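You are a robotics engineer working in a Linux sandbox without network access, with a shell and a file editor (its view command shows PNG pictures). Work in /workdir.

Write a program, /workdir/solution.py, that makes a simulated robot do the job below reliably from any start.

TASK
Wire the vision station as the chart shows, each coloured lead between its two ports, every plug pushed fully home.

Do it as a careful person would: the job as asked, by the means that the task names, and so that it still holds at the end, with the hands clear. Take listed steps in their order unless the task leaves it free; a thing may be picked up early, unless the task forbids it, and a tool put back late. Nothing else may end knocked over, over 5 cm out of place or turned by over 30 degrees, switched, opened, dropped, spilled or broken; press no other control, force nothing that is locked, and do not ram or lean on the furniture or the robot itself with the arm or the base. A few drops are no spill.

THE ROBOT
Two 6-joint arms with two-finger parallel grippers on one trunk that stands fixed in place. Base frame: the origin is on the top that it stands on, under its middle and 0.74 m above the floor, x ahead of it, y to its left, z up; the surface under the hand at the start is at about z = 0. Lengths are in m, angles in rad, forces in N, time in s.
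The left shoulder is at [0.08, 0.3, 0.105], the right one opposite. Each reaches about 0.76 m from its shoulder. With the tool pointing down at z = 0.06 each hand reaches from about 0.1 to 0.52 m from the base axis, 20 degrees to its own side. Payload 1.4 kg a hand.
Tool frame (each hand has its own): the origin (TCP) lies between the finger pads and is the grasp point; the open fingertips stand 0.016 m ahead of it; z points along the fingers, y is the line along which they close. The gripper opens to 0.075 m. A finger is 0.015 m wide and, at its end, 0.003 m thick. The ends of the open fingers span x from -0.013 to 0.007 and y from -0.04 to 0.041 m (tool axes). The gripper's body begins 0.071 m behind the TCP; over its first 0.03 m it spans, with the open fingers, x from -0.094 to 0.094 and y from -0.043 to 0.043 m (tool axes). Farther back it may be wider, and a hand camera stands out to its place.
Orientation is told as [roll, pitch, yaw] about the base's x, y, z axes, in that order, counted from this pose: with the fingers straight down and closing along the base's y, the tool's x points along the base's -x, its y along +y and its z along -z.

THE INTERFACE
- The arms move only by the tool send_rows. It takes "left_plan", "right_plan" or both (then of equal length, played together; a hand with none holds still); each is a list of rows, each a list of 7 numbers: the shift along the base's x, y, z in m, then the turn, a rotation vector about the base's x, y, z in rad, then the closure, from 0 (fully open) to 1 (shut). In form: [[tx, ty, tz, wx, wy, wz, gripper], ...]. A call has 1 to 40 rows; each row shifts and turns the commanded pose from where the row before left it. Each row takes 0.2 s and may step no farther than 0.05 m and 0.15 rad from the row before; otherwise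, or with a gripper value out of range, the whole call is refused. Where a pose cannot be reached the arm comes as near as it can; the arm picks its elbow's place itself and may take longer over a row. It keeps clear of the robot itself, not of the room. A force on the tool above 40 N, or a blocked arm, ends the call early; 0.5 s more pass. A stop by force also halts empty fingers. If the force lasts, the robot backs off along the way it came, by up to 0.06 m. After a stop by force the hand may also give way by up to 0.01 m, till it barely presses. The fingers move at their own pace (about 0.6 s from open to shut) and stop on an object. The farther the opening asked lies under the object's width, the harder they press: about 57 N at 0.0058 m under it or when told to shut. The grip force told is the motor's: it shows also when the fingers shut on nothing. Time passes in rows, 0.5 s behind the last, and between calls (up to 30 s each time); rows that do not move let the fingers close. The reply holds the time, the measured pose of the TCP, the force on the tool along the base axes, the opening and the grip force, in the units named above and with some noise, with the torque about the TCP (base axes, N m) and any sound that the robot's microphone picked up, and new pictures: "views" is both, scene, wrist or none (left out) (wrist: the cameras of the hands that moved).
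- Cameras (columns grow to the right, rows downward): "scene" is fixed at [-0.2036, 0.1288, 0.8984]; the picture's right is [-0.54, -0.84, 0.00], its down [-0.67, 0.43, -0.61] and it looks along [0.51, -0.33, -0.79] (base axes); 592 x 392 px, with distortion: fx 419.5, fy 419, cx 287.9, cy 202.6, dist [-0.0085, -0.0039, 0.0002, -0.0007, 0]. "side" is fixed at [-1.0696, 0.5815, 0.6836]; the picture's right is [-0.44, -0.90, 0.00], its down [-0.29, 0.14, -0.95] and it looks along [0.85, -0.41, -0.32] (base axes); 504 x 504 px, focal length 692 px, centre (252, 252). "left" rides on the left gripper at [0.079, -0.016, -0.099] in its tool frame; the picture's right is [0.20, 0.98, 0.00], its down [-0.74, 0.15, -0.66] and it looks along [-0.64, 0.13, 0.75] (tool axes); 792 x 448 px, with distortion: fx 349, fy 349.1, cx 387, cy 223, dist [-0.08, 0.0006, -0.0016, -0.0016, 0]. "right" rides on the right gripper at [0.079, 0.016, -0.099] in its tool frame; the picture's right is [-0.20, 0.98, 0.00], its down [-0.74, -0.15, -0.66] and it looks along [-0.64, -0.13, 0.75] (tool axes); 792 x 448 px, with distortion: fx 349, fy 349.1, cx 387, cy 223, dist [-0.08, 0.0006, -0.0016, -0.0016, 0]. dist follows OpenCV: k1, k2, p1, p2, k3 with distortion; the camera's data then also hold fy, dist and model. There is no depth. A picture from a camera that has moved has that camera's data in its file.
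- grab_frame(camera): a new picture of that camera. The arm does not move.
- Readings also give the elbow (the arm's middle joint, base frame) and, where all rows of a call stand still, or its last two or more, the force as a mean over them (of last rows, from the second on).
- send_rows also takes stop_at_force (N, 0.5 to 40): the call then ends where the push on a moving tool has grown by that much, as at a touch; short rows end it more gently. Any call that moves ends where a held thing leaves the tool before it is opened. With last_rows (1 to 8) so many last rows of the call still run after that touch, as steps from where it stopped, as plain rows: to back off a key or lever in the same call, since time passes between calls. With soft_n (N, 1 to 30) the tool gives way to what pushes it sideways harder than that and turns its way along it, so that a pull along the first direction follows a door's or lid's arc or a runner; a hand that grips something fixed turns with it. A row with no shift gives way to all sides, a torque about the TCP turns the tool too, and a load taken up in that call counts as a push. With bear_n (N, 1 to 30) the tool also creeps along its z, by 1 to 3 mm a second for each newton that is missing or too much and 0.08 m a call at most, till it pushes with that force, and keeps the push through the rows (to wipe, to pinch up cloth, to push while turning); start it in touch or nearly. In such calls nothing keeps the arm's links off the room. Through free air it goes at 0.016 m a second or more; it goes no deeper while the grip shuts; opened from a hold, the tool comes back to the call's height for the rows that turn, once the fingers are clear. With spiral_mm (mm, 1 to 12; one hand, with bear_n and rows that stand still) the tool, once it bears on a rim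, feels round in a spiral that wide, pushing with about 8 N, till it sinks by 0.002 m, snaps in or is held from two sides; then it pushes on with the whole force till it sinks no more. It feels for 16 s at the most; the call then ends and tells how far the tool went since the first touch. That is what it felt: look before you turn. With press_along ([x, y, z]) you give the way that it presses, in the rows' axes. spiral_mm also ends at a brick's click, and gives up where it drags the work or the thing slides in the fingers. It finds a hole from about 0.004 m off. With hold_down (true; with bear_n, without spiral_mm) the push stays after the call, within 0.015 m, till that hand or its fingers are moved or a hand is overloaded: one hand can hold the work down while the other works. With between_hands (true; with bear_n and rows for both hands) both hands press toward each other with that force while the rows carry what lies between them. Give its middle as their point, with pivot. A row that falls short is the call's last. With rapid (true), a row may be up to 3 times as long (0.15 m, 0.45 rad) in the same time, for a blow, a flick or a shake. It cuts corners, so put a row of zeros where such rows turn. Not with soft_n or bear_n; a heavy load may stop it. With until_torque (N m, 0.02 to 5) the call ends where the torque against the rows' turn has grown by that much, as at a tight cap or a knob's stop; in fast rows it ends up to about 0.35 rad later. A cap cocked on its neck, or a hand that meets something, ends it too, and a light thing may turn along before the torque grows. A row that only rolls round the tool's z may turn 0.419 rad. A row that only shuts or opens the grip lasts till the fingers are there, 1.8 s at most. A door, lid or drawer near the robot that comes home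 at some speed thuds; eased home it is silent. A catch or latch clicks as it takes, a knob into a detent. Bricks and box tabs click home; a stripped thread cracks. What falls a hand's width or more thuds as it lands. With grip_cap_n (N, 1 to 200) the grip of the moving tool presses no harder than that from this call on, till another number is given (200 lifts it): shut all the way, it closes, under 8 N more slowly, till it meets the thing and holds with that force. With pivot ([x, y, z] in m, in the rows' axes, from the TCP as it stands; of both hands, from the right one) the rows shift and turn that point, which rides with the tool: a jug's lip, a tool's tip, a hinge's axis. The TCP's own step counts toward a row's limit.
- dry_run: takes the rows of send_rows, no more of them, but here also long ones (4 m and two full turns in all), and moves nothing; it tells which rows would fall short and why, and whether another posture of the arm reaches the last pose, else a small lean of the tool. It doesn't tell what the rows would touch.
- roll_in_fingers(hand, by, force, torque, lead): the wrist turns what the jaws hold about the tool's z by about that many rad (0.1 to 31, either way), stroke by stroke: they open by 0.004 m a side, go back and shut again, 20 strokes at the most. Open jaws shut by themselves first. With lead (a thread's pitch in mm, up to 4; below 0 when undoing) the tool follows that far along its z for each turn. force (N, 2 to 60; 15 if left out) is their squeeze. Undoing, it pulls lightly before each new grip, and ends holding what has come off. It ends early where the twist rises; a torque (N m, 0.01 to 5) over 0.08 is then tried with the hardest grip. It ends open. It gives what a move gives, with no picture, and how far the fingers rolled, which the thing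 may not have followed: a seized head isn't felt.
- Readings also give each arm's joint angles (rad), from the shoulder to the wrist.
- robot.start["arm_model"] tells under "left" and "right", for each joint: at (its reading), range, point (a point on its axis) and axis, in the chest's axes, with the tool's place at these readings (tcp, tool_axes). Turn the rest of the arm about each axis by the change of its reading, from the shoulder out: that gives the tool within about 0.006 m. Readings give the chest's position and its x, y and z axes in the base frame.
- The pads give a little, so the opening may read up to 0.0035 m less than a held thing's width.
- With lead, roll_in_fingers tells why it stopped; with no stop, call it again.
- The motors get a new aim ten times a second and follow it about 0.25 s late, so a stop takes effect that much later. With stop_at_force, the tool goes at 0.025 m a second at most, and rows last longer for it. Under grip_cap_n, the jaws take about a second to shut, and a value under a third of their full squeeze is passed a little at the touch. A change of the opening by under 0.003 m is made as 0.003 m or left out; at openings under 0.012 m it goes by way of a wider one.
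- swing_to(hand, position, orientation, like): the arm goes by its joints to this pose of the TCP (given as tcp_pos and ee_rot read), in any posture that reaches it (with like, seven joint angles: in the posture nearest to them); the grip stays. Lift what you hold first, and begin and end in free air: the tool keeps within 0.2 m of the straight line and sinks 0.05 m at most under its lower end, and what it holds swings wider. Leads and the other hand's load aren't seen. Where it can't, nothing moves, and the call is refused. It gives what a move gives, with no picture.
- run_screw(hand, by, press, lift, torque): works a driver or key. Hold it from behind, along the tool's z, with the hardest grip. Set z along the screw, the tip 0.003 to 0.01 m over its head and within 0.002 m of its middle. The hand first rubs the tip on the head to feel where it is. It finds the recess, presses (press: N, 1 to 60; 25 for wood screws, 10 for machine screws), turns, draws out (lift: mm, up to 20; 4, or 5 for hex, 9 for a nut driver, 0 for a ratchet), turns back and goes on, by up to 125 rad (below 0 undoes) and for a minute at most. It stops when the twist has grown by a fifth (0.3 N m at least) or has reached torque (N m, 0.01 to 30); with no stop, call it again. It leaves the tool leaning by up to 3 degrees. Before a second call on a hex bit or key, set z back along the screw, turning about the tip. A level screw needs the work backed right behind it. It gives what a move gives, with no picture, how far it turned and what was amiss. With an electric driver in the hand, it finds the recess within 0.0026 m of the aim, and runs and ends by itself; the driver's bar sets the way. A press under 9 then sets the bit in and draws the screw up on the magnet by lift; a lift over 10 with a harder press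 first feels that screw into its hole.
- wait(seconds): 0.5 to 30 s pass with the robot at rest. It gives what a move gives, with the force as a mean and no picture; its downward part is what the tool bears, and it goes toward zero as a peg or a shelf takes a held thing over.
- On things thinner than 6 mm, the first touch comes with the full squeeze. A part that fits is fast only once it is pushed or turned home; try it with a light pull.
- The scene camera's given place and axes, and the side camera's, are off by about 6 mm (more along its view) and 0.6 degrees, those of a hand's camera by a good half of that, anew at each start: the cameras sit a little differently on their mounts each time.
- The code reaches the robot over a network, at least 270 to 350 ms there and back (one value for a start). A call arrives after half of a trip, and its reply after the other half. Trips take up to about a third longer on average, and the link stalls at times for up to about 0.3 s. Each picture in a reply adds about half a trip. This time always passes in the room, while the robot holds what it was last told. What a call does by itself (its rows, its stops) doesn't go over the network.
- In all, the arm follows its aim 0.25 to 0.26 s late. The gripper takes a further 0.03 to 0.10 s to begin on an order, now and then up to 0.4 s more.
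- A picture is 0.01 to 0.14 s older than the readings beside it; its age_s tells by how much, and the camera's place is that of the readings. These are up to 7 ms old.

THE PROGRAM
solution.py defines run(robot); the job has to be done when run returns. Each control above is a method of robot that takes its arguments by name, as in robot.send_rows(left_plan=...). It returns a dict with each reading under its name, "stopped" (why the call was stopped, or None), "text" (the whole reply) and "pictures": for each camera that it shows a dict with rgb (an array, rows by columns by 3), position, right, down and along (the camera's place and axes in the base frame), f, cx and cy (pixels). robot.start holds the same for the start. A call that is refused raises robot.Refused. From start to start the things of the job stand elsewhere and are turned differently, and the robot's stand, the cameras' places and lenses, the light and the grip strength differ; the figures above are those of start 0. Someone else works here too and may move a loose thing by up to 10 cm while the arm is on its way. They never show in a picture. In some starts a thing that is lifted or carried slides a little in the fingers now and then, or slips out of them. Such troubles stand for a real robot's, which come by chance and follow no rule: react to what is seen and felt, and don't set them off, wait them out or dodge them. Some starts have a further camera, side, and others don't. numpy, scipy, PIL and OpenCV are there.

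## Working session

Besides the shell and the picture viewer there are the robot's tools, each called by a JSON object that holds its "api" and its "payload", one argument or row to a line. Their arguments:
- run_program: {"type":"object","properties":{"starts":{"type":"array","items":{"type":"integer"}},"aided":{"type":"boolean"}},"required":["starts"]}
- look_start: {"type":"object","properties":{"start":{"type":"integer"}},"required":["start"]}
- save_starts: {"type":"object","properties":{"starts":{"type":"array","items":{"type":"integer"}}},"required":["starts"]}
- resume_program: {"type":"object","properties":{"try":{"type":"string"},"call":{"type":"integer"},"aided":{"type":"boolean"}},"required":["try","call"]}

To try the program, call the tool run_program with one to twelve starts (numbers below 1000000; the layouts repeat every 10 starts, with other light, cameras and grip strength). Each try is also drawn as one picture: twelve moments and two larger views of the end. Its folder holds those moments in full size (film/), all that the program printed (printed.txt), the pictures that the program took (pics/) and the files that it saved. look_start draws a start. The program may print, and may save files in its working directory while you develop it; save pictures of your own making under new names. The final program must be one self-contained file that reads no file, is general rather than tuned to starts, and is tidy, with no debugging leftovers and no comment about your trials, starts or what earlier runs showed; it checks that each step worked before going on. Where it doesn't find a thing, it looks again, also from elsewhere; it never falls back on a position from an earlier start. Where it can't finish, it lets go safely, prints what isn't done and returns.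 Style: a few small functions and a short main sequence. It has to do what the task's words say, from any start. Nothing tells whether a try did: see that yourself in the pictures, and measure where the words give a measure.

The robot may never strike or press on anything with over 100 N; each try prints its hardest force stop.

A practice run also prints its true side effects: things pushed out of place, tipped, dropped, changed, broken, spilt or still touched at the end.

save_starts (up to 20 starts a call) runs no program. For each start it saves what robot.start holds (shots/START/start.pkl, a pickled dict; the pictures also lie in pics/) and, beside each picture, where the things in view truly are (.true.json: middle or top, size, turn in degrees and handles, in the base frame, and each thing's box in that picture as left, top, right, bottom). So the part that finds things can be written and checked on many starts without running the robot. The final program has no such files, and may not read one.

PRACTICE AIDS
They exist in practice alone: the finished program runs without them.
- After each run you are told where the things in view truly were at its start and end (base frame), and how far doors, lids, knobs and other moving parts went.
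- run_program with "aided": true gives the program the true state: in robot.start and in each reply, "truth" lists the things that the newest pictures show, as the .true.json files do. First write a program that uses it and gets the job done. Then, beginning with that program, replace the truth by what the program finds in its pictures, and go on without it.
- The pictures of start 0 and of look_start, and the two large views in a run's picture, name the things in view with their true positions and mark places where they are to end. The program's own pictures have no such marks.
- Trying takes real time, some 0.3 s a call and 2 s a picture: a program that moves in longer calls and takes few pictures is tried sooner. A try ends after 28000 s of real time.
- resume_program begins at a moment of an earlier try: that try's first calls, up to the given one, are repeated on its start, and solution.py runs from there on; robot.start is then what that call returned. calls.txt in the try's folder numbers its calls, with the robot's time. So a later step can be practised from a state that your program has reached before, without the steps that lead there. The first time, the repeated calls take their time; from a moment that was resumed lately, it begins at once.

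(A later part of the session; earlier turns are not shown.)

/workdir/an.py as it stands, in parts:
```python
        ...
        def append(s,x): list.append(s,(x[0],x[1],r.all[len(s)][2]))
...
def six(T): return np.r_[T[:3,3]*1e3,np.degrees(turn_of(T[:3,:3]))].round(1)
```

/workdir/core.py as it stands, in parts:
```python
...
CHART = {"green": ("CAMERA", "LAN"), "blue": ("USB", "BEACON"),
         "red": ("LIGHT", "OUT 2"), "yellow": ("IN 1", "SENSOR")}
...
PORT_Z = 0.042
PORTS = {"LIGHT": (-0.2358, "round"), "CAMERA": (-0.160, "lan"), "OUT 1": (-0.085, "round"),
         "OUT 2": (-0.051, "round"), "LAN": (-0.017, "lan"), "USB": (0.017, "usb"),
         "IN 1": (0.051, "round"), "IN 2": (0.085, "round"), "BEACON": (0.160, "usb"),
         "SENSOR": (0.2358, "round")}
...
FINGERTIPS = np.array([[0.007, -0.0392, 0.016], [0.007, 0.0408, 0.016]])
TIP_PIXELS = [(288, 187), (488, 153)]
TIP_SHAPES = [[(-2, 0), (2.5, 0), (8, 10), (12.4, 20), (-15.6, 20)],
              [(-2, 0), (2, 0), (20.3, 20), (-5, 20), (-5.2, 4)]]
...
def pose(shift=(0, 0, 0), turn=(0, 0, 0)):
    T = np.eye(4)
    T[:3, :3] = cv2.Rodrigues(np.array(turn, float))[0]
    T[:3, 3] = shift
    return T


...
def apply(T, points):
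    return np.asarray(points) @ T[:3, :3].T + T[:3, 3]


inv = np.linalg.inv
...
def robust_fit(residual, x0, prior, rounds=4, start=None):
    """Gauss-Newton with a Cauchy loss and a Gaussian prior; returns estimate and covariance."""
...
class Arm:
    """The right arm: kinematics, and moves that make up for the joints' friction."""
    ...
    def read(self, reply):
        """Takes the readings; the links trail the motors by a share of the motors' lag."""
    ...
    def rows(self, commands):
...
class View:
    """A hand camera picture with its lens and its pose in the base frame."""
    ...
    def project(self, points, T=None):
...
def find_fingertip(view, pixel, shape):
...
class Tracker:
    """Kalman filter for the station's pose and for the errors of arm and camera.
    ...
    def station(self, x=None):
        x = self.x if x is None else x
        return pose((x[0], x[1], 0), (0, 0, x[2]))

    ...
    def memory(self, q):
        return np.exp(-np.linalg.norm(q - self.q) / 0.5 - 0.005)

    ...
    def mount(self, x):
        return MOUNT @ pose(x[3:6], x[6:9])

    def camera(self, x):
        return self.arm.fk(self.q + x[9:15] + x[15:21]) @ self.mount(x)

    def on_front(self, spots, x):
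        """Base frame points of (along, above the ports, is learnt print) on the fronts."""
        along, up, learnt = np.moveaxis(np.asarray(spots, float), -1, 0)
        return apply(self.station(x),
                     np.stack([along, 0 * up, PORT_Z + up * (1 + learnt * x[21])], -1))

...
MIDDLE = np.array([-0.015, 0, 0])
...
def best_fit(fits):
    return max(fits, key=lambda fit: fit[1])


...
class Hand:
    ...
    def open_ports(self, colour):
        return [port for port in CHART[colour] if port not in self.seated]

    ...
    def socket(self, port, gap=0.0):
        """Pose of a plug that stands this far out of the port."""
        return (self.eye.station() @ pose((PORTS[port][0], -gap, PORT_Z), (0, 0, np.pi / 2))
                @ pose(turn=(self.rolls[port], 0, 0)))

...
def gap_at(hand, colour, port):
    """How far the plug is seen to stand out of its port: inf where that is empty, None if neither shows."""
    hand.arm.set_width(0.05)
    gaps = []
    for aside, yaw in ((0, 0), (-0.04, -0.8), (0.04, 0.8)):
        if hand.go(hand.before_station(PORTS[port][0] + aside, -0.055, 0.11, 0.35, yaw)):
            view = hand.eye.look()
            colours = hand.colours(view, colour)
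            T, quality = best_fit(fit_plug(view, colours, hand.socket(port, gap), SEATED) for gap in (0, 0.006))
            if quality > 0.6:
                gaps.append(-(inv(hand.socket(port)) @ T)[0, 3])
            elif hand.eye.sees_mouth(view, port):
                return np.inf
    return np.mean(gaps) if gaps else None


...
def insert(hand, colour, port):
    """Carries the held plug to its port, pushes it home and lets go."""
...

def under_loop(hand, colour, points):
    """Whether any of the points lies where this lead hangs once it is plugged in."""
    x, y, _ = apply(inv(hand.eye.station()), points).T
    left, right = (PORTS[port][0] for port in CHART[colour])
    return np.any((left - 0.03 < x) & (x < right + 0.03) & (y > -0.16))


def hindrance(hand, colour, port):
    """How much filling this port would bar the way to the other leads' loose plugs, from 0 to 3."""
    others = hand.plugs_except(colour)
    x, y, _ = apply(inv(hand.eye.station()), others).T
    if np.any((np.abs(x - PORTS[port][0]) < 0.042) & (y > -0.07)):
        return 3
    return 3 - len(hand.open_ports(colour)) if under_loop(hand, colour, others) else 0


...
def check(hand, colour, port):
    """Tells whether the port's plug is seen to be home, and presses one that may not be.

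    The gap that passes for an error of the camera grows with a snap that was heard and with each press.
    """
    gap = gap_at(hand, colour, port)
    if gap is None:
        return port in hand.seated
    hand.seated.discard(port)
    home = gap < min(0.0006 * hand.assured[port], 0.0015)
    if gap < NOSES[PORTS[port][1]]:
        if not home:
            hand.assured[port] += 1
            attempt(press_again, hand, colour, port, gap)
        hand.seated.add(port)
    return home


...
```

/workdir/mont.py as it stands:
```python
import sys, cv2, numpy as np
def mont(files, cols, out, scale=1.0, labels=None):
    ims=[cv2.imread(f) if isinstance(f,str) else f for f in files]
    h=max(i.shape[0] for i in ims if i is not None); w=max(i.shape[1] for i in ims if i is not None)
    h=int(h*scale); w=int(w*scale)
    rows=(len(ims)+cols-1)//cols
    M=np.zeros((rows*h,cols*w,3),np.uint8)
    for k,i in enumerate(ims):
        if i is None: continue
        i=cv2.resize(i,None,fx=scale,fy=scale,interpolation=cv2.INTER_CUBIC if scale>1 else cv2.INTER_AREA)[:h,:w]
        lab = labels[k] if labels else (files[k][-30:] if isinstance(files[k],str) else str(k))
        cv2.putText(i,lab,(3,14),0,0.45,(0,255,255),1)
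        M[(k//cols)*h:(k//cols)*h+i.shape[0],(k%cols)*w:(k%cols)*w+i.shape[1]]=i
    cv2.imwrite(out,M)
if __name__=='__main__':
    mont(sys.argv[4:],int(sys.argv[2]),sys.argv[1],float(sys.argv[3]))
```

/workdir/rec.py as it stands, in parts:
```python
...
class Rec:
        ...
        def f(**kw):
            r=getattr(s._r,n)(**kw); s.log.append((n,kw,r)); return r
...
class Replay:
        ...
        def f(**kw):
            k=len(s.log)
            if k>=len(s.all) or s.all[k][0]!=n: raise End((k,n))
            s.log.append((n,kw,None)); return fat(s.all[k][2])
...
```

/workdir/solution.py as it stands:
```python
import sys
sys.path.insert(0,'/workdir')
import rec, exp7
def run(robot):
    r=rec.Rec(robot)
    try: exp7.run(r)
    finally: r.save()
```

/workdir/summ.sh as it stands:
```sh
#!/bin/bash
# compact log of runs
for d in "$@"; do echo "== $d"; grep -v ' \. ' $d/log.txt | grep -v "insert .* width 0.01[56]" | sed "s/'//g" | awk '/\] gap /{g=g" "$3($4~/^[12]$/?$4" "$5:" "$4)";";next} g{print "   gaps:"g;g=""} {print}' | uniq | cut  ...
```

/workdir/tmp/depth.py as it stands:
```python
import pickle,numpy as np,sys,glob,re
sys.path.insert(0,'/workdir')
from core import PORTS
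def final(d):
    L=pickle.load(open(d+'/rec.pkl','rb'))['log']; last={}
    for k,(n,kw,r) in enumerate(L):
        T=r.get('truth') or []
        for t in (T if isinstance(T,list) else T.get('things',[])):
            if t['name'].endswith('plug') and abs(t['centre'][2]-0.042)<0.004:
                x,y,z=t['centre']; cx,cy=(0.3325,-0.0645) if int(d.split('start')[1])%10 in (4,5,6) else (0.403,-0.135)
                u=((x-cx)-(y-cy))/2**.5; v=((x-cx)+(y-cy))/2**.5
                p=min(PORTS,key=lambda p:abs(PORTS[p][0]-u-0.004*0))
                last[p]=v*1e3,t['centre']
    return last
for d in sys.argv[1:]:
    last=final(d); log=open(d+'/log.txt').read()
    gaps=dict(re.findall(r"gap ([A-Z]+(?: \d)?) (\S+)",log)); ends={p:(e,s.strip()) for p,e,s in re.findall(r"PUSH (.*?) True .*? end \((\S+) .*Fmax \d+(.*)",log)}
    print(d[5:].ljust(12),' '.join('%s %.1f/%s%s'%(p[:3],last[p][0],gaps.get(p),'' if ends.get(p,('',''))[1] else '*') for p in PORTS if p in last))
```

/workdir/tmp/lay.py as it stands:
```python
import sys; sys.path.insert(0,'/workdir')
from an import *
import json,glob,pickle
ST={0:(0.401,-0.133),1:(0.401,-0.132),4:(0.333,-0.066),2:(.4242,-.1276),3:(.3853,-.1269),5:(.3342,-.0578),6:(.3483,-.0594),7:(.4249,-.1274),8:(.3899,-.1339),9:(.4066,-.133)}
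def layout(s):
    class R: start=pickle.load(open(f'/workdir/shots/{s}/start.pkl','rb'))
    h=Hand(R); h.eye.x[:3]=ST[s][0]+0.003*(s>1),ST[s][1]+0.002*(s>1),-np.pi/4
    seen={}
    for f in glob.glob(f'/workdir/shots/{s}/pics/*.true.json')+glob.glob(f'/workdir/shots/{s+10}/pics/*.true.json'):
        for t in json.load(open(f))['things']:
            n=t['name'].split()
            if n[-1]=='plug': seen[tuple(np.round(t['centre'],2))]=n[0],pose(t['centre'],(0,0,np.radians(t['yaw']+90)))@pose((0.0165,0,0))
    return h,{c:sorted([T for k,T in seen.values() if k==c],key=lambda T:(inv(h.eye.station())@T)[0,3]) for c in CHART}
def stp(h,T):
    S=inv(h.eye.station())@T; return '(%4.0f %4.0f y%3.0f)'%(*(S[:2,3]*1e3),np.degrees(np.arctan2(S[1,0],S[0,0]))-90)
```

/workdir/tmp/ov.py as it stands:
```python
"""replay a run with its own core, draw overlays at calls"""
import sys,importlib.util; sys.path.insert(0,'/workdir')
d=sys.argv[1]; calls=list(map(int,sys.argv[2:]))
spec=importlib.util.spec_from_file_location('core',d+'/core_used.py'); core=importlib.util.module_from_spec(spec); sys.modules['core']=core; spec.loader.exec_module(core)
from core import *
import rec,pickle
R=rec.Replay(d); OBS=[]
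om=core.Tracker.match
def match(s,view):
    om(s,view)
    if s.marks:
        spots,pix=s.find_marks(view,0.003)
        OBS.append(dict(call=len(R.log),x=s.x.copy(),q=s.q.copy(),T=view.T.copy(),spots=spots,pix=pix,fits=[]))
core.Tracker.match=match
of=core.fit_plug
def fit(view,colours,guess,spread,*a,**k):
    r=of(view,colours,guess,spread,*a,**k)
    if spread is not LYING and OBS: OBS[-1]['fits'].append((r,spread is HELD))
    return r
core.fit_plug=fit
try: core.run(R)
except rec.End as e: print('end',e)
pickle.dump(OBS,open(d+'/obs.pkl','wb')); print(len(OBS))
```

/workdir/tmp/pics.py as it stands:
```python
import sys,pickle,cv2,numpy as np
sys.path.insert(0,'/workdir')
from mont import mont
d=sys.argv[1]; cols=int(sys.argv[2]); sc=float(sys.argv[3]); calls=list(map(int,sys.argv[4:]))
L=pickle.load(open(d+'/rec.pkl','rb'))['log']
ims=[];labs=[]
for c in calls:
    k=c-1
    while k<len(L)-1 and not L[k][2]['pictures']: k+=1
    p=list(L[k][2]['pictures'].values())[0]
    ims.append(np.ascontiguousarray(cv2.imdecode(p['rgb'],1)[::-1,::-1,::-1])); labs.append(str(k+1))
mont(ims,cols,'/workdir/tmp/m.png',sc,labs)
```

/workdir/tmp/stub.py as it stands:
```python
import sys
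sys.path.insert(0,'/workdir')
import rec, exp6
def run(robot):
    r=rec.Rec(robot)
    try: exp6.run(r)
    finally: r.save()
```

View /workdir/tmp/m.png

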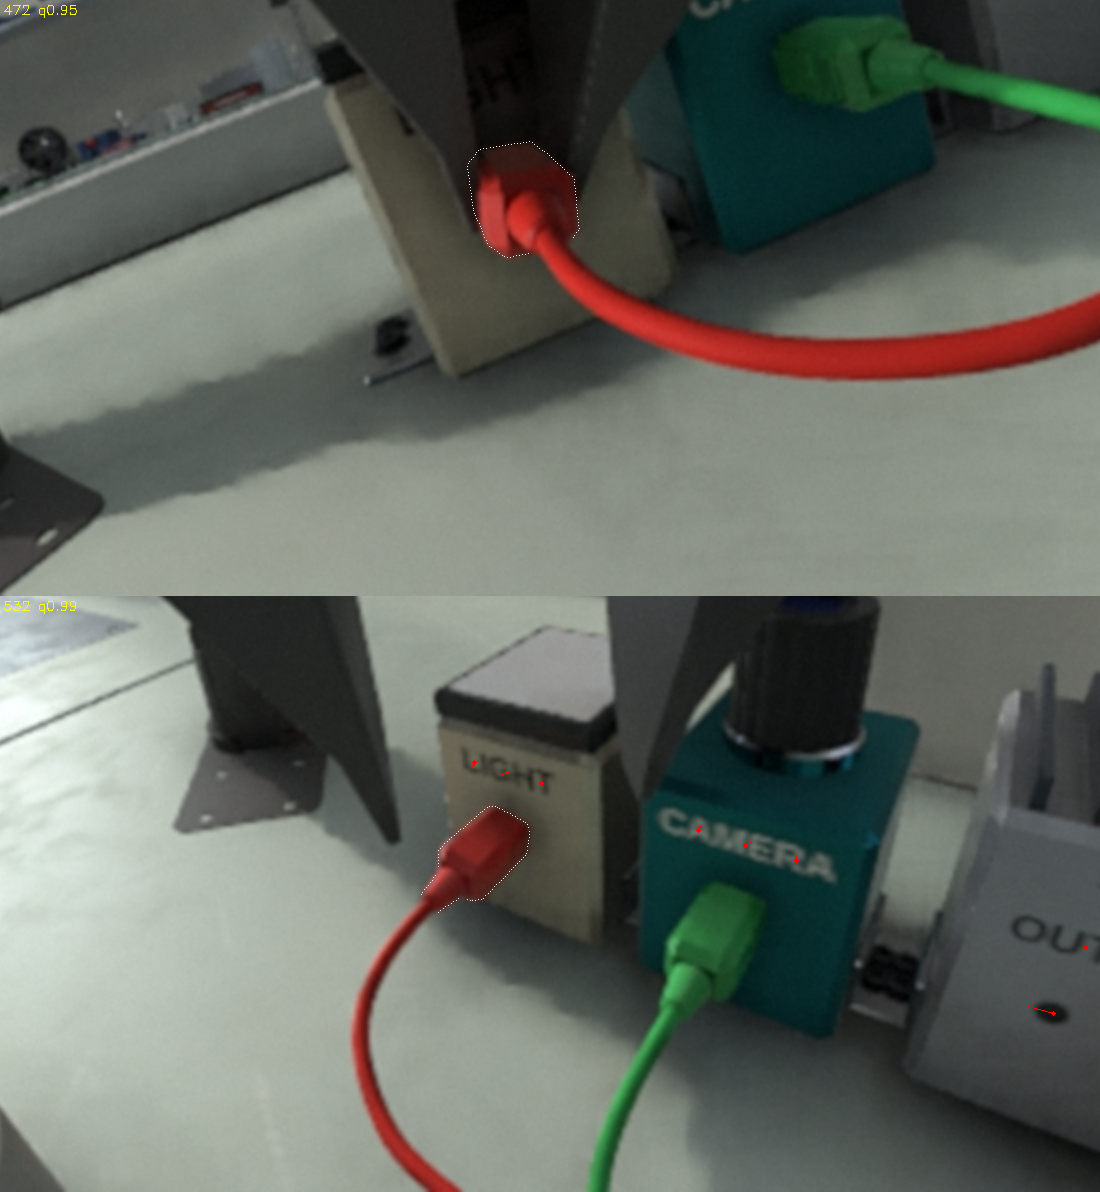

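```bash
cd /workdir && cat > tmp/foc.py <<'E'
import sys; sys.path.insert(0,'/workdir')
import rec,pickle,core
from core import *
def f1(v): return '('+' '.join('%.1f'%x for x in v)+')'
for d in sys.argv[1:]:
    OBS=pickle.load(open(d+'/obs.pkl','rb')); R=rec.Replay(d)
    v=View(R.start['pictures']['right'],None); K0=v.K.copy(); D0=v.dist.copy()
    print(d,K0[0,0],K0[1,1],K0[:2,2],D0, {k:R.start['pictures']['right'][k] for k in R.start['pictures']['right'] if k not in('rgb','right','down','along','position')})
    tips=[find_fingertip(v,p,s)[0] for p,s in zip(TIP_PIXELS,TIP_SHAPES)]
    for free in (1e-6,1):
        arm=Arm(R); e=Tracker(arm); SP=np.r_[e.SPREAD,np.array([0.03,5,5,0.02])*free]
        x=np.zeros(26); x[:3]=OBS[0]['x'][:3]; P=np.diag(SP**2)
        def lens(x):
            v.K=K0.copy(); v.K[0,0]*=1+x[22]; v.K[1,1]*=1+x[22]; v.K[:2,2]+=x[23:25]; v.dist=D0+np.r_[x[25],0,0,0,0]; return v
        x,P=robust_fit(lambda x:(lens(x).project(FINGERTIPS,e.mount(x))-tips).ravel()/0.6,x,P)
        res=[]
        for o in OBS[:150]:
            keep=np.ones(26); keep[15:21]=e.memory(o['q']); e.q=o['q']; x=x*keep
            P=P*np.outer(keep,keep)+np.diag((1-keep**2+0.15*(keep<1))*SP**2)
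            if len(o['spots'])<3: continue
            r=lambda x:(lens(x).project(e.on_front(o['spots'],x),e.camera(x))-o['pix']).ravel()/0.35
            x,P=robust_fit(r,x,P,6); res+=list(np.abs(r(x))*.35)
        print(' mount',f1(x[3:6]*1e3),f1(np.degrees(x[6:9])),'lens',np.round(x[22:],4),'+-',np.round(np.sqrt(np.diag(P))[22:],4),'res %.3f'%np.mean(np.minimum(res,1)))
E
python3 tmp/foc.py runs/031_start36 & python3 tmp/foc.py runs/031_start23; wait
```

```text
runs/031_start23 349.0 349.1 [387. 223.] [-0.08    0.0006 -0.0016 -0.0016  0.    ] {'f': 349.0, 'cx': 387.0, 'cy': 223.0, 'fy': 349.1, 'dist': array([-0.08  ,  0.0006, -0.0016, -0.0016,  0.    ]), 'model': 'radial', 'age_s': 0.033}
 mount (3.5 1.9 8.3) (0.3 -0.1 -0.1) lens [-0. -0. -0. -0.] +- [0. 0. 0. 0.] res 0.126
 mount (3.3 1.9 8.9) (0.4 -0.1 -0.1) lens [-0.0047 -0.7071 -1.0732  0.0004] +- [0.0017 0.4483 0.2836 0.0003] res 0.123
runs/031_start36 349.0 349.1 [387. 223.] [-0.08    0.0006 -0.0016 -0.0016  0.    ] {'f': 349.0, 'cx': 387.0, 'cy': 223.0, 'fy': 349.1, 'dist': array([-0.08  ,  0.0006, -0.0016, -0.0016,  0.    ]), 'model': 'radial', 'age_s': 0.027}
 mount (1.0 -2.8 -9.9) (0.6 0.2 0.1) lens [-0. -0. -0. -0.] +- [0. 0. 0. 0.] res 0.136
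 mount (1.1 -2.9 -9.8) (0.6 0.2 0.1) lens [-0.0015  0.1252 -0.5611 -0.0003] +- [0.0013 0.3637 0.2233 0.0002] res 0.132
```

```bash
cd /workdir && cat > tmp/gv.py <<'E'
import sys; sys.path.insert(0,'/workdir')
import rec,pickle,core
from core import *
from an import six
def f1(v): return '('+' '.join('%.1f'%x for x in v)+')'
d=sys.argv[1]; OBS=pickle.load(open(d+'/obs.pkl','rb')); e=Tracker.__new__(Tracker)
for o in OBS:
    fits=[f[0] for f in o['fits'] if not f[1]]
    if not fits: continue
    T,q=best_fit(fits); S=inv(e.station(o['x']))@T
    port=min(PORTS,key=lambda p:abs(PORTS[p][0]-S[0,3]))
    if port in sys.argv[2:]:
        so=e.station(o['x'])@pose((PORTS[port][0],0,PORT_Z),(0,0,np.pi/2))
        print(o['call'],port,f1(six(inv(so)@T)),'q%.2f'%q,'marks',len(o['spots']),'cam',f1((inv(so)@o['T'])[:3,3]*1e3))
E
python3 tmp/gv.py runs/031_start36 LIGHT CAMERA; python3 tmp/gv.py runs/031_start23 LIGHT CAMERA; cat tmp/depth2.py | head -30;  python3 tmp/depth2.py 031_start36:LIGHT | cut -c1-900
```

```text
526 LIGHT (-1.3 0.6 0.9 12.7 -1.0 -0.0) q0.98 marks 16 cam (-171.1 14.5 134.9)
529 LIGHT (-1.9 2.2 1.6 11.7 -1.0 -0.3) q0.88 marks 6 cam (-122.0 138.2 132.4)
532 LIGHT (-0.7 -0.1 0.7 12.5 -1.0 0.3) q0.99 marks 10 cam (-147.0 -115.8 135.7)
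570 CAMERA (-0.3 0.5 0.6 1.4 -1.1 -1.0) q0.97 marks 23 cam (-169.2 19.8 135.2)
573 CAMERA (-0.1 0.9 0.5 -1.1 -0.4 -0.5) q0.95 marks 8 cam (-120.3 138.1 133.7)
576 CAMERA (-1.1 -0.4 1.0 1.0 0.4 -0.5) q0.99 marks 15 cam (-148.8 -112.6 134.0)
722 LIGHT (-1.8 0.3 0.9 14.2 -0.7 -0.7) q1.00 marks 18 cam (-171.7 15.6 133.6)
725 LIGHT (-2.2 1.8 1.3 12.1 -0.8 -0.1) q0.91 marks 5 cam (-124.6 137.4 134.0)
728 LIGHT (-1.2 0.1 0.7 12.5 -0.6 0.4) q1.00 marks 10 cam (-149.0 -114.7 134.8)
766 CAMERA (-0.5 0.3 0.8 1.0 -1.2 -1.1) q0.98 marks 22 cam (-170.0 20.2 133.8)
769 CAMERA (0.1 0.9 0.4 -1.1 -0.5 -0.6) q0.98 marks 9 cam (-119.9 139.8 132.5)
772 CAMERA (-1.3 -0.7 1.4 0.5 0.1 -0.5) q0.98 marks 15 cam (-148.3 -113.3 134.1)
894 LIGHT (-2.0 0.5 0.8 13.5 -1.3 -0.5) q1.00 marks 18 cam (-166.5 14.3 133.4)
897 LIGHT (-2.9 2.7 2.0 12.9 -1.9 0.3) q0.85 marks 6 cam (-121.1 139.5 130.9)
900 LIGHT (-1.7 0.2 0.6 13.2 -0.4 0.6) q0.99 marks 10 cam (-145.9 -114.5 133.8)
915 CAMERA (-1.0 0.9 1.3 1.3 -1.2 -0.2) q0.98 marks 24 cam (-168.5 20.9 137.9)
918 CAMERA (-0.2 1.2 0.5 3.7 -0.5 -0.2) q0.99 marks 8 cam (-120.3 140.1 133.8)
921 CAMERA (-1.1 -0.1 0.9 0.4 0.4 -0.1) q1.00 marks 15 cam (-147.3 -112.8 135.5)
1048 LIGHT (-2.8 0.4 1.0 17.4 -1.7 0.3) q0.94 marks 17 cam (-167.1 14.9 131.0)
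1051 LIGHT (-2.6 1.9 1.3 14.7 -2.4 -0.4) q0.94 marks 5 cam (-119.6 138.8 131.1)
1054 LIGHT (-1.5 -0.0 0.1 19.1 -2.0 1.0) q0.98 marks 10 cam (-145.5 -114.5 133.1)
1069 CAMERA (-1.6 0.2 1.0 1.3 -0.8 -0.9) q0.86 marks 23 cam (-168.7 21.5 138.0)
1072 CAMERA (-1.1 0.9 0.6 -1.7 -0.1 -0.3) q0.98 marks 8 cam (-118.7 141.2 133.8)
1075 CAMERA (-1.6 -0.5 1.0 1.7 -0.1 -0.3) q0.98 marks 15 cam (-145.5 -112.9 135.7)
398 LIGHT (0.9 -0.9 -0.3 -0.9 0.7 -1.0) q0.99 marks 16 cam (-157.1 18.4 129.8)
401 LIGHT (-0.4 0.1 0.6 -0.9 1.2 0.3) q0.97 marks 6 cam (-113.9 123.2 129.5)
404 LIGHT (1.1 0.3 -0.9 -1.9 1.3 -0.4) q1.00 marks 8 cam (-137.2 -97.8 131.1)
407 CAMERA (-0.3 0.1 0.4 1.5 0.1 -0.8) q0.99 marks 24 cam (-155.5 17.3 130.6)
410 CAMERA (0.5 -0.2 -0.4 0.1 0.5 -0.7) q0.99 marks 10 cam (-113.5 122.2 128.7)
413 CAMERA (-0.2 0.0 0.1 0.7 0.7 0.1) q0.98 marks 13 cam (-137.8 -97.3 133.0)
import pickle,numpy as np,sys,glob,re
sys.path.insert(0,'/workdir')
from core import PORTS
def series(d,port):
    L=pickle.load(open(d+'/rec.pkl','rb'))['log']; out=[]; prev=None
    m=re.findall(r"\[(\d+)\] +PUSH %s True.*"%port,open(d+'/log.txt').read()); k0=int(m[0])
    for k,(n,kw,r) in enumerate(L):
        if k<k0-8: continue
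        if r.get('heard') and k<k0+3: out.append('%d:%s'%(k+1,r['heard']))
        T=r.get('truth') or []
        for t in (T if isinstance(T,list) else T.get('things',[])):
            if t['name'].endswith('plug') and abs(t['centre'][2]-0.042)<0.004:
                x,y,z=t['centre']; cx,cy=(0.3325,-0.0645) if int(d.split('start')[1])%10 in (4,5,6) else (0.403,-0.135)
                u=((x-cx)-(y-cy))/2**.5; v=((x-cx)+(y-cy))/2**.5
                if min(PORTS,key=lambda p:abs(PORTS[p][0]-u))==port and v>-0.03:
                    s='%.1f'%(v*1e3)
                    if s!=prev: out.append('%d:%s(y%.0f)'%(k+1,s,t['yaw']))
                    prev=s
    print(d[5:],port,'push ends',k0,' '.join(out))
for a in sys.argv[1:]:
    d,p=a.split(':'); series('runs/'+d,p)
031_start36 LIGHT push ends 472 465:-13.4(y-45) 466:-12.7(y-45) 468:snap 468:-7.8(y-45) 541:-8.5(y-45) 545:-7.8(y-45) 561:-8.5(y-45) 753:-7.8(y-45) 757:-9.2(y-45) 912:-8.5(y-44)
```

```bash
cd /workdir && (for s in 21 22 25; do python3 tmp/ov.py runs/031_start$s | tail -1; done) & (cd /workdir; for s in 26 27 28; do python3 tmp/ov.py runs/031_start$s | tail -1; done); wait; cd /workdir; cat > tmp/gv2.py <<'E'
import sys; sys.path.insert(0,'/workdir')
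import rec,pickle,core
from core import *
e=Tracker.__new__(Tracker); rows={}
for d in sys.argv[1:]:
  OBS=pickle.load(open(d+'/obs.pkl','rb')); G={}
  for o in OBS:
    fits=[f[0] for f in o['fits'] if not f[1]]
    if not fits: continue
    T,q=best_fit(fits); S=inv(e.station(o['x']))@T
    if q<0.6: continue
    port=min(PORTS,key=lambda p:abs(PORTS[p][0]-S[0,3]))
    so=e.station(o['x'])@pose((PORTS[port][0],0,PORT_Z),(0,0,np.pi/2))
    g=[-(inv(so)@T)[0,3]]
    for pt in (np.zeros(3),MIDDLE):
        camera,place=apply(inv(so),[o['T'][:3,3],apply(T,pt)]); ray=place-camera
        g.append(-(place-ray*(place[1:]@ray[1:])/(ray[1:]@ray[1:]))[0]+pt[0])
    G.setdefault(port,[])
    if not G[port] or o['call']-G[port][0][0]<10: G[port].append((o['call'],g))
  for p in G: rows.setdefault(p,[]).append(np.mean([g for _,g in G[p]],0)*1e3)
for p in rows:
    print('%-7s'%p,' | '.join(' '.join('%4.1f'%v for v in np.array(rows[p])[:,k]) for k in range(3)))
E
python3 tmp/gv2.py runs/031_start{21,22,23,25,26,27,28,36}; python3 tmp/depth.py runs/031_start{21,22,23,25,26,27,28,36}
```

```text
221
257
188
185
171
195
LIGHT   -0.0 -0.3 -0.5 -0.7 -0.2 -0.5 -0.4  1.3 |  0.0 -0.3 -0.2 -0.3 -0.1 -0.1 -0.2  0.2 |  0.0 -0.3 -0.4 -0.6 -0.1 -0.2 -0.3  0.5
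CAMERA   0.0 -0.3 -0.0  0.0 -0.3 -0.4 -0.0  0.5 | -0.1 -0.4 -0.1 -0.4 -0.4 -0.3 -0.4 -0.3 | -0.1 -0.5 -0.2 -0.4 -0.4 -0.4 -0.3 -0.1
OUT 2   -0.7 -0.5 -0.3 -0.0 -0.6 -0.6 -0.8  0.6 | -0.2 -0.3 -0.1 -0.0 -0.3 -0.2 -0.3  0.0 | -0.4 -0.4 -0.2  0.1 -0.5 -0.3 -0.4  0.3
LAN     -0.6 -0.8 -0.5 -0.6  0.9 -0.4 -0.5  0.8 | -0.2 -0.2  0.1 -0.3  1.2  0.1 -0.3  0.6 | -0.3 -0.4 -0.1 -0.3  1.1  0.0 -0.4  0.7
USB     -0.0 -0.5 -0.1 -0.3  1.6  0.1  0.2  0.7 | -0.4 -0.3 -0.2 -0.4  0.9 -0.0 -0.3 -0.3 | -0.3 -0.4 -0.2 -0.3  1.2  0.0 -0.2  0.0
IN 1    -0.5 -0.2 -0.2 -0.1  0.8 -0.2 -0.6  0.1 | -0.3 -0.1 -0.3 -0.4  0.9 -0.2 -0.2 -0.5 | -0.3 -0.1 -0.3 -0.4  0.9 -0.2 -0.3 -0.3
BEACON  -0.2 -0.4 -0.3 -0.2  0.3  0.1 -0.1  0.6 | -0.3 -0.3 -0.2 -0.5 -0.2  0.1 -0.3 -0.3 | -0.2 -0.3 -0.2 -0.4 -0.1  0.1 -0.2 -0.1
SENSOR  -0.3 -0.9 -0.2  0.7 -0.2 -0.4 -0.8 -0.4 | -0.1 -0.5 -0.3  0.3 -0.3 -0.2 -0.6 -0.5 | -0.2 -0.6 -0.3  0.6 -0.3 -0.5 -0.7 -0.5
031_start21  LIG -7.8/-0.0 CAM -6.4/0.0 OUT -7.8/-0.7 LAN -5.7/-0.6 USB -7.8/-0.0 IN  -7.8/-0.5 BEA -7.8/-0.2 SEN -7.8/-0.3
031_start22  LIG -7.8/-0.3 CAM -6.4/-0.3 OUT -7.8/-0.5 LAN -6.4/-0.8 USB -7.8/-0.5 IN  -7.8/-0.2 BEA -7.8/-0.4 SEN -7.8/-0.9
031_start23  LIG -7.8/-0.5 CAM -6.4/-0.0 OUT -7.8/-0.3 LAN -5.7/-0.5 USB -7.8/-0.1 IN  -7.8/-0.2 BEA -8.5/-0.3 SEN -7.8/-0.2
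031_start25  LIG -8.5/-0.1 CAM -5.7/-0.2 OUT -7.8/0.2 LAN -5.7/-0.6 USB -8.5/-0.2 IN  -7.8/-0.1 BEA -8.5/-0.3 SEN -7.8/-0.6*
031_start26  LIG -7.8/-0.1 CAM -5.7/-0.3 OUT -7.8/-0.5 LAN -7.1/0.5* USB -8.5/0.2* IN  -7.8/-0.5* BEA -8.5/0.2 SEN -7.8/-0.0
031_start27  LIG -7.8/-0.5 CAM -6.4/-0.4 OUT -7.8/-0.6 LAN -6.4/-0.4 USB -7.8/0.1 IN  -8.5/-0.2 BEA -8.5/0.1 SEN -7.8/-0.4
031_start28  LIG -7.8/-0.4 CAM -6.4/-0.0 OUT -7.8/-0.8 LAN -5.7/-0.5 USB -7.8/0.2 IN  -7.8/-0.6 BEA -7.8/-0.1 SEN -7.8/-0.8
031_start36  LIG -8.5/2.3 CAM -7.1/1.4 OUT -8.5/0.8* LAN -6.4/-0.0* USB -8.5/0.3* IN  -7.8/0.4 BEA -8.5/0.4* SEN -7.8/-0.6
```

```bash
cd /workdir && python3 - <<'E'
s=open('core.py').read()
s=s.replace('''            if quality > 0.6:
                gaps.append(-(inv(hand.socket(port)) @ T)[0, 3])
''','''            if quality > 0.6:
                # The plug's distance is less sure than its bearing: follow that to the port's axis.
                camera, front = apply(inv(hand.socket(port)), [view.T[:3, 3], T[:3, 3]])
                ray = front - camera
                gaps.append(ray[0] * (front[1:] @ ray[1:]) / (ray[1:] @ ray[1:]) - front[0])
''')
s=s.replace("home = gap < min(0.0006 * hand.assured[port], 0.0015)","home = gap < 0.0002 + 0.0004 * min(hand.assured[port], 2)")
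open('core.py','w').write(s)
E
cat tmp/c2.py | head -50; python3 tmp/c2.py | cut -c1-200; sed -i 's/(left - 0.03 < x) & (x < right + 0.03)/(left - 0.045 < x) \& (x < right + 0.045)/' core.py; python3 tmp/c2.py | cut -c1-200; bash summ.sh runs/031_start26 | head -60
```

```text
from lay import *
import itertools
for s in range(10):
    h,pl=layout(s); h.arm.robot=None
    for p in ('LIGHT',): choose_roll(h,p)
    h.lying={c:[(T,1) for T in pl[c]] for c in CHART}; order=[]
    for n in range(9):
        for allowed,c in itertools.product(range(4),CHART):
            ports=h.open_ports(c)
            ends=[(T,p) for T,p in zip(pl[c],CHART[c]) if p in ports]
            ready=[(T,p) for T,p in ends if not bunches_up(h,T,p,ports) and hindrance(h,c,p)<=allowed]
            if ready:
                h.loose=h.plugs_except(c)
                T,p=min(ready,key=lambda e:abs((inv(h.eye.station())@e[0])[0,3])/2-min((inv(h.eye.station())@e[0])[1,3],0))
                best=max([(min(room_to_pick(h,T@grasp(t,b,tn)),0.006)-abs(tn)*.003,tn,t) for (_,t,b),tn in itertools.product(grips_for(h,p),TURNS)],default=(-1,0,0))
                order.append(p.replace(' ','')+('!%d'%allowed if allowed else '')+('' if len(ports)==1 else '[none]' if best[0]<0.0005 else '[%.2f]'%best[1] if best[1] else ''))
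                h.seated.add(p); rest=[q for q in CHART[c] if q not in h.seated]
                if rest:
                    k=CHART[c].index(rest[0]); S=inv(h.eye.station())@pl[c][k]
                    if abs(S[0,3]-PORTS[p][0])>0.2: pl[c][k]=h.eye.station()@pose((PORTS[p][0]+0.2*np.sign(S[0,3]-PORTS[p][0]),-0.07,0.008),(0,0,np.pi/2))
                h.lying[c]=[(pl[c][CHART[c].index(q)],1) for q in rest]
                break
    print(s,*order)
0 CAMERA LAN USB BEACON OUT2 LIGHT IN1[-0.30] SENSOR
1 BEACON IN1[none] SENSOR LAN!1 USB CAMERA OUT2[none] LIGHT
2 LAN CAMERA USB BEACON OUT2[none] LIGHT IN1 SENSOR
3 LAN USB BEACON IN1 SENSOR OUT2!1 CAMERA LIGHT
4 LAN!1 USB CAMERA BEACON OUT2[-0.45] LIGHT IN1 SENSOR
5 USB BEACON IN1 SENSOR LAN!1 OUT2!1 CAMERA LIGHT
6 BEACON USB LAN CAMERA OUT2[-0.45] LIGHT IN1 SENSOR
7 USB LAN CAMERA BEACON OUT2 LIGHT IN1 SENSOR
8 LAN CAMERA USB BEACON OUT2[none] LIGHT IN1 SENSOR
9 USB BEACON SENSOR[-0.45] IN1 LAN!1 OUT2!1 CAMERA LIGHT
0 CAMERA LAN USB BEACON OUT2 LIGHT IN1[-0.30] SENSOR
1 LAN!1 BEACON USB CAMERA OUT2[none] LIGHT IN1[none] SENSOR
2 LAN CAMERA USB BEACON OUT2[none] LIGHT IN1 SENSOR
3 LAN!1 USB BEACON IN1 SENSOR OUT2!1 CAMERA LIGHT
4 LAN!1 USB CAMERA BEACON OUT2[-0.45] LIGHT IN1 SENSOR
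5 USB BEACON IN1 SENSOR LAN!1 OUT2!1 CAMERA LIGHT
6 BEACON USB LAN CAMERA OUT2[-0.45] LIGHT IN1 SENSOR
7 CAMERA!1 USB!1 LAN BEACON OUT2 LIGHT IN1 SENSOR
8 LAN!1 USB CAMERA BEACON OUT2[none] LIGHT IN1 SENSOR
9 USB BEACON SENSOR[-0.45] IN1 LAN!1 OUT2!1 CAMERA LIGHT
== runs/031_start26
[14] roll LIGHT 0.25
[20] search green [CAMERA, LAN] (-44 -87 7 y8) (-207 -97 6 y10) 522 others 4 harm [1, 1]
[20]  > bring_plug
[26] search blue [USB, BEACON] (50 -67 6 y3) (-111 -79 6 y6) 690 others 5 harm [0, 0]
[28]  pick (50 -67 6 y3) tilt 0.75 back 22 turn -0.0
[62]   PUSH BEACON True aimed (-7.3 -0.1 0.7) end (0.4 0.1 0.2) steps 7 light 3 Fmax 14 snap
[70] search green [CAMERA, LAN] (-207 -96 6 y11) (-10 -82 6 y-6) 496 others 4 harm [1, 1]
[70]  > bring_plug
[76] search yellow [IN 1, SENSOR] (266 -27 6 y-3) (431 -32 6 y-3) 756 others 4 harm [0, 0]
[78]  pick (266 -27 6 y-3) tilt 0.65 back 22 turn -0.0
[116]   PUSH IN 1 True aimed (-7.5 0.0 -1.0) end (0.8 0.1 0.1) steps 9 light 4 Fmax 18 snap
[124] search blue [USB] (-69 -85 7 y49) 753 others 4 harm [0]
[126]  pick (-69 -85 7 y49) tilt 0.65 back 22 turn -0.0
[160]   PUSH USB True aimed (-8.9 -0.2 0.5) end (-0.1 0.1 0.2) steps 7 light 2 Fmax 17 snap
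[210] search green [CAMERA, LAN] (-180 -93 6 y39) (44 -32 6 y0) 2806 others 3 harm [0, 0]
[212]  pick (-180 -93 6 y39) tilt 0.65 back 22 turn -0.0
[244]   PUSH CAMERA True aimed (-10.5 -0.3 0.2) end (1.4 -0.0 -0.1) steps 6 light 2 Fmax 16 snap
[252] search green [LAN] (53 -39 10 y-25) 896 others 3 harm [0]
[254]  pick (53 -39 10 y-25) tilt 0.68 back 26 turn -0.3
[263] !! advance green: the hand was held back
   gaps: LAN inf;
[274] search green [LAN] (57 -38 7 y-28) 941 others 3 harm [0]
[276]  pick (57 -38 7 y-28) tilt 0.75 back 22 turn -0.0
[285]  > draw_back
[287] !! advance green: the hand was held back
   gaps: LAN inf;
[300] search green [LAN] (57 -72 7 y-41) 896 others 3 harm [0]
[302]  pick (57 -72 7 y-41) tilt 0.65 back 22 turn -0.0
[310]  > draw_back
[316] !! advance green: the plug has slid in the fingers
[317]   lay down (45 -86 17 y-39)
   gaps: LAN inf;
[331] search green [LAN] (62 -82 11 y-48) 889 others 3 harm [0]
[333]  pick (62 -82 11 y-48) tilt 0.65 back 22 turn -0.0
[340]  > draw_back
[366]   PUSH LAN True aimed (-10.4 0.6 -0.4) end (0.1 -0.4 -0.3) steps 7 light 2 Fmax 20 snap
[374] search red [LIGHT, OUT 2] (-306 -26 7 y13) (-466 -59 6 y13) 724 others 1 harm [0, 0]
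[376]  pick (-306 -26 7 y13) tilt 0.5 back 26 turn 0.5
[410]   PUSH OUT 2 True aimed (-6.2 0.5 -1.1) end (3.0 -0.1 -0.5) steps 7 light 2 Fmax 17 snap
[418] search red [LIGHT] (-260 -85 6 y41) 349 others 1 harm [0]
[420]  pick (-260 -85 6 y41) tilt 0.65 back 22 turn -0.0
[464]   PUSH LIGHT True aimed (-10.5 -2.2 -3.3) end (-1.7 0.3 0.2) steps 12 light 7 Fmax 21 snap
[472] search yellow [SENSOR] (218 -80 7 y-28) 81 others 0 harm [0]
[474]  pick (218 -80 7 y-28) tilt 0.65 back 22 turn -0.0
[519]   PUSH SENSOR True aimed (-8.8 0.3 -2.7) end (-0.5 0.7 0.2) steps 10 light 6 Fmax 14 snap
   gaps: LIGHT -0.2; CAMERA -0.3; OUT2 -0.6; LAN 0.9;
[557]  > press_again
[585]   PUSH LAN True aimed (-0.8 -0.2 -0.3) end (-0.3 -0.0 -0.0) steps 8 light 2 Fmax 19 
   gaps: USB 1.6;
[596]  > press_again
[624]   PUSH USB True aimed (-1.6 0.3 0.0) end (1.7 -0.1 0.0) steps 8 light 2 Fmax 24 
   gaps: IN1 0.8;
[635]  > press_again
[663]   PUSH IN 1 True aimed (-0.9 0.2 0.0) end (0.1 0.1 0.1) steps 8 light 2 Fmax 26 
   gaps: BEACON 0.3;
[680]   no route (276 -55 110 y46)
   gaps: SENSOR -0.2; LIGHT -0.1; CAMERA -0.3; OUT2 -0.5; LAN 0.5; USB 0.2; IN1 -0.5; BEACON 0.2;
[749]   no route (276 -55 110 y46)
   gaps: SENSOR -0.0;
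```

```bash
cd /workdir && sed -i 's/(left - 0.045 < x) \& (x < right + 0.045)/(left - 0.03 < x) \& (x < right + 0.03)/' core.py && grep -n "left - 0" core.py; python3 tmp/pics.py runs/031_start26 2 1 17 66 120 135 160 247; ls runs/031_start26/film
```

```text
1103:    return np.any((left - 0.03 < x) & (x < right + 0.03) & (y > -0.16))
00_0s.png
01_37s.png
02_74s.png
03_121s.png
04_173s.png
05_240s.png
06_338s.png
07_474s.png
08_615s.png
09_757s.png
10_886s.png
11_1017s.png
```

View /workdir/tmp/m.png

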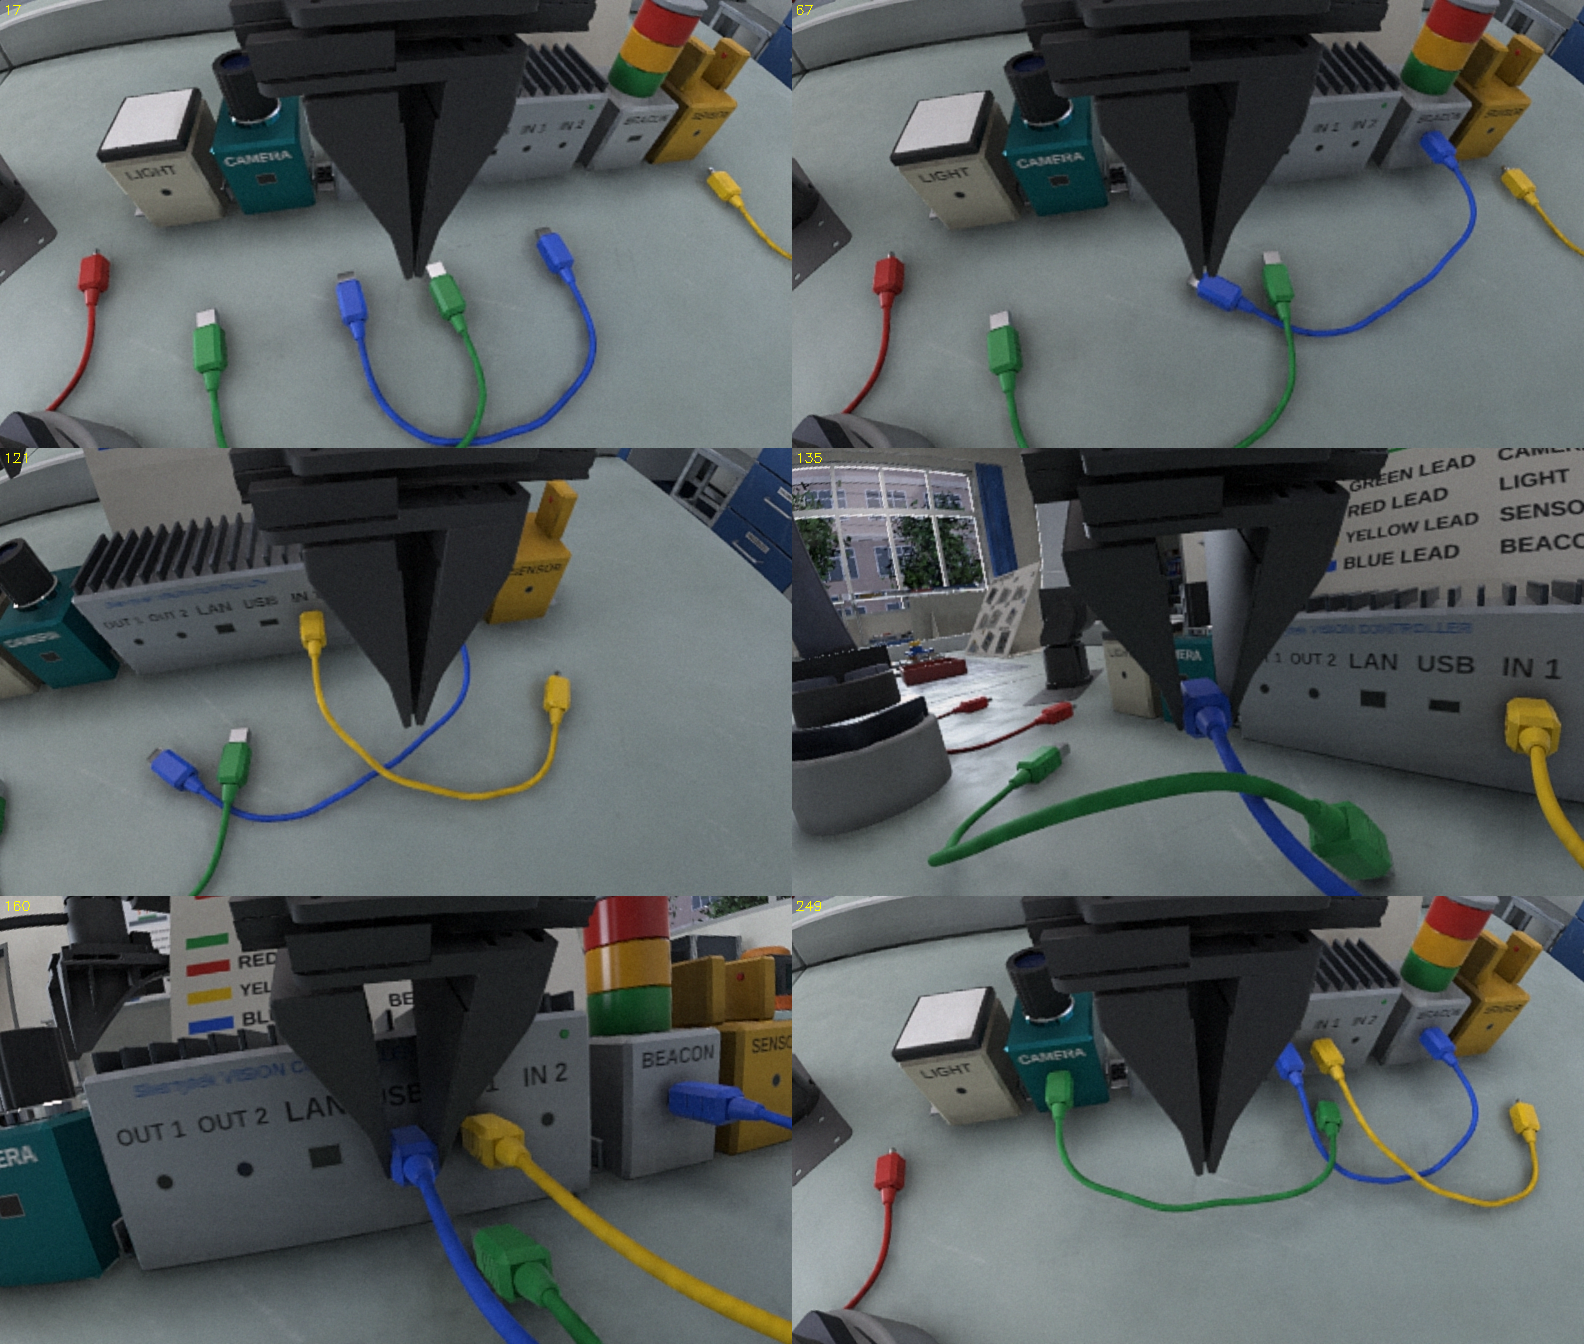

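```bash
cd /workdir && python3 - <<'E'
s=open('core.py').read()
old=s[s.index('def under_loop('):s.index('def hindrance(')]
new='''def under_loop(hand, colour, points):
    """Whether any of the points lies where this lead will hang, or on its last plug's way there."""
    to_station = inv(hand.eye.station())
    x, y, _ = apply(to_station, points).T
    span = [PORTS[port][0] + margin for port in CHART[colour] for margin in (-0.03, 0.03)]
    if len(hand.open_ports(colour)) == 1:
        span += [(to_station @ T)[0, 3] for T, _ in hand.lying[colour]]
    return np.any((min(span) < x) & (x < max(span)) & (y > -0.16))


'''
s=s.replace(old,new)
open('core.py','w').write(s)
E
python3 tmp/c2.py | cut -c1-200; cp tmp/stub.py solution.py; python3 -c "import exp6"
```

```text
0 CAMERA LAN USB BEACON OUT2 LIGHT IN1[-0.30] SENSOR
1 BEACON IN1[none] SENSOR LAN!1 USB CAMERA OUT2[none] LIGHT
2 LAN CAMERA USB BEACON OUT2[none] LIGHT IN1 SENSOR
3 LAN USB BEACON IN1 SENSOR OUT2!1 CAMERA LIGHT
4 LAN!1 USB CAMERA BEACON OUT2[-0.45] LIGHT IN1 SENSOR
5 USB BEACON IN1 SENSOR LAN!1 OUT2!1 CAMERA LIGHT
6 BEACON USB LAN CAMERA OUT2[-0.45] LIGHT IN1 SENSOR
7 USB LAN CAMERA BEACON OUT2 LIGHT IN1 SENSOR
8 LAN CAMERA USB BEACON OUT2[none] LIGHT IN1 SENSOR
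9 USB BEACON SENSOR[-0.45] IN1 LAN!1 OUT2!1 CAMERA LIGHT
```

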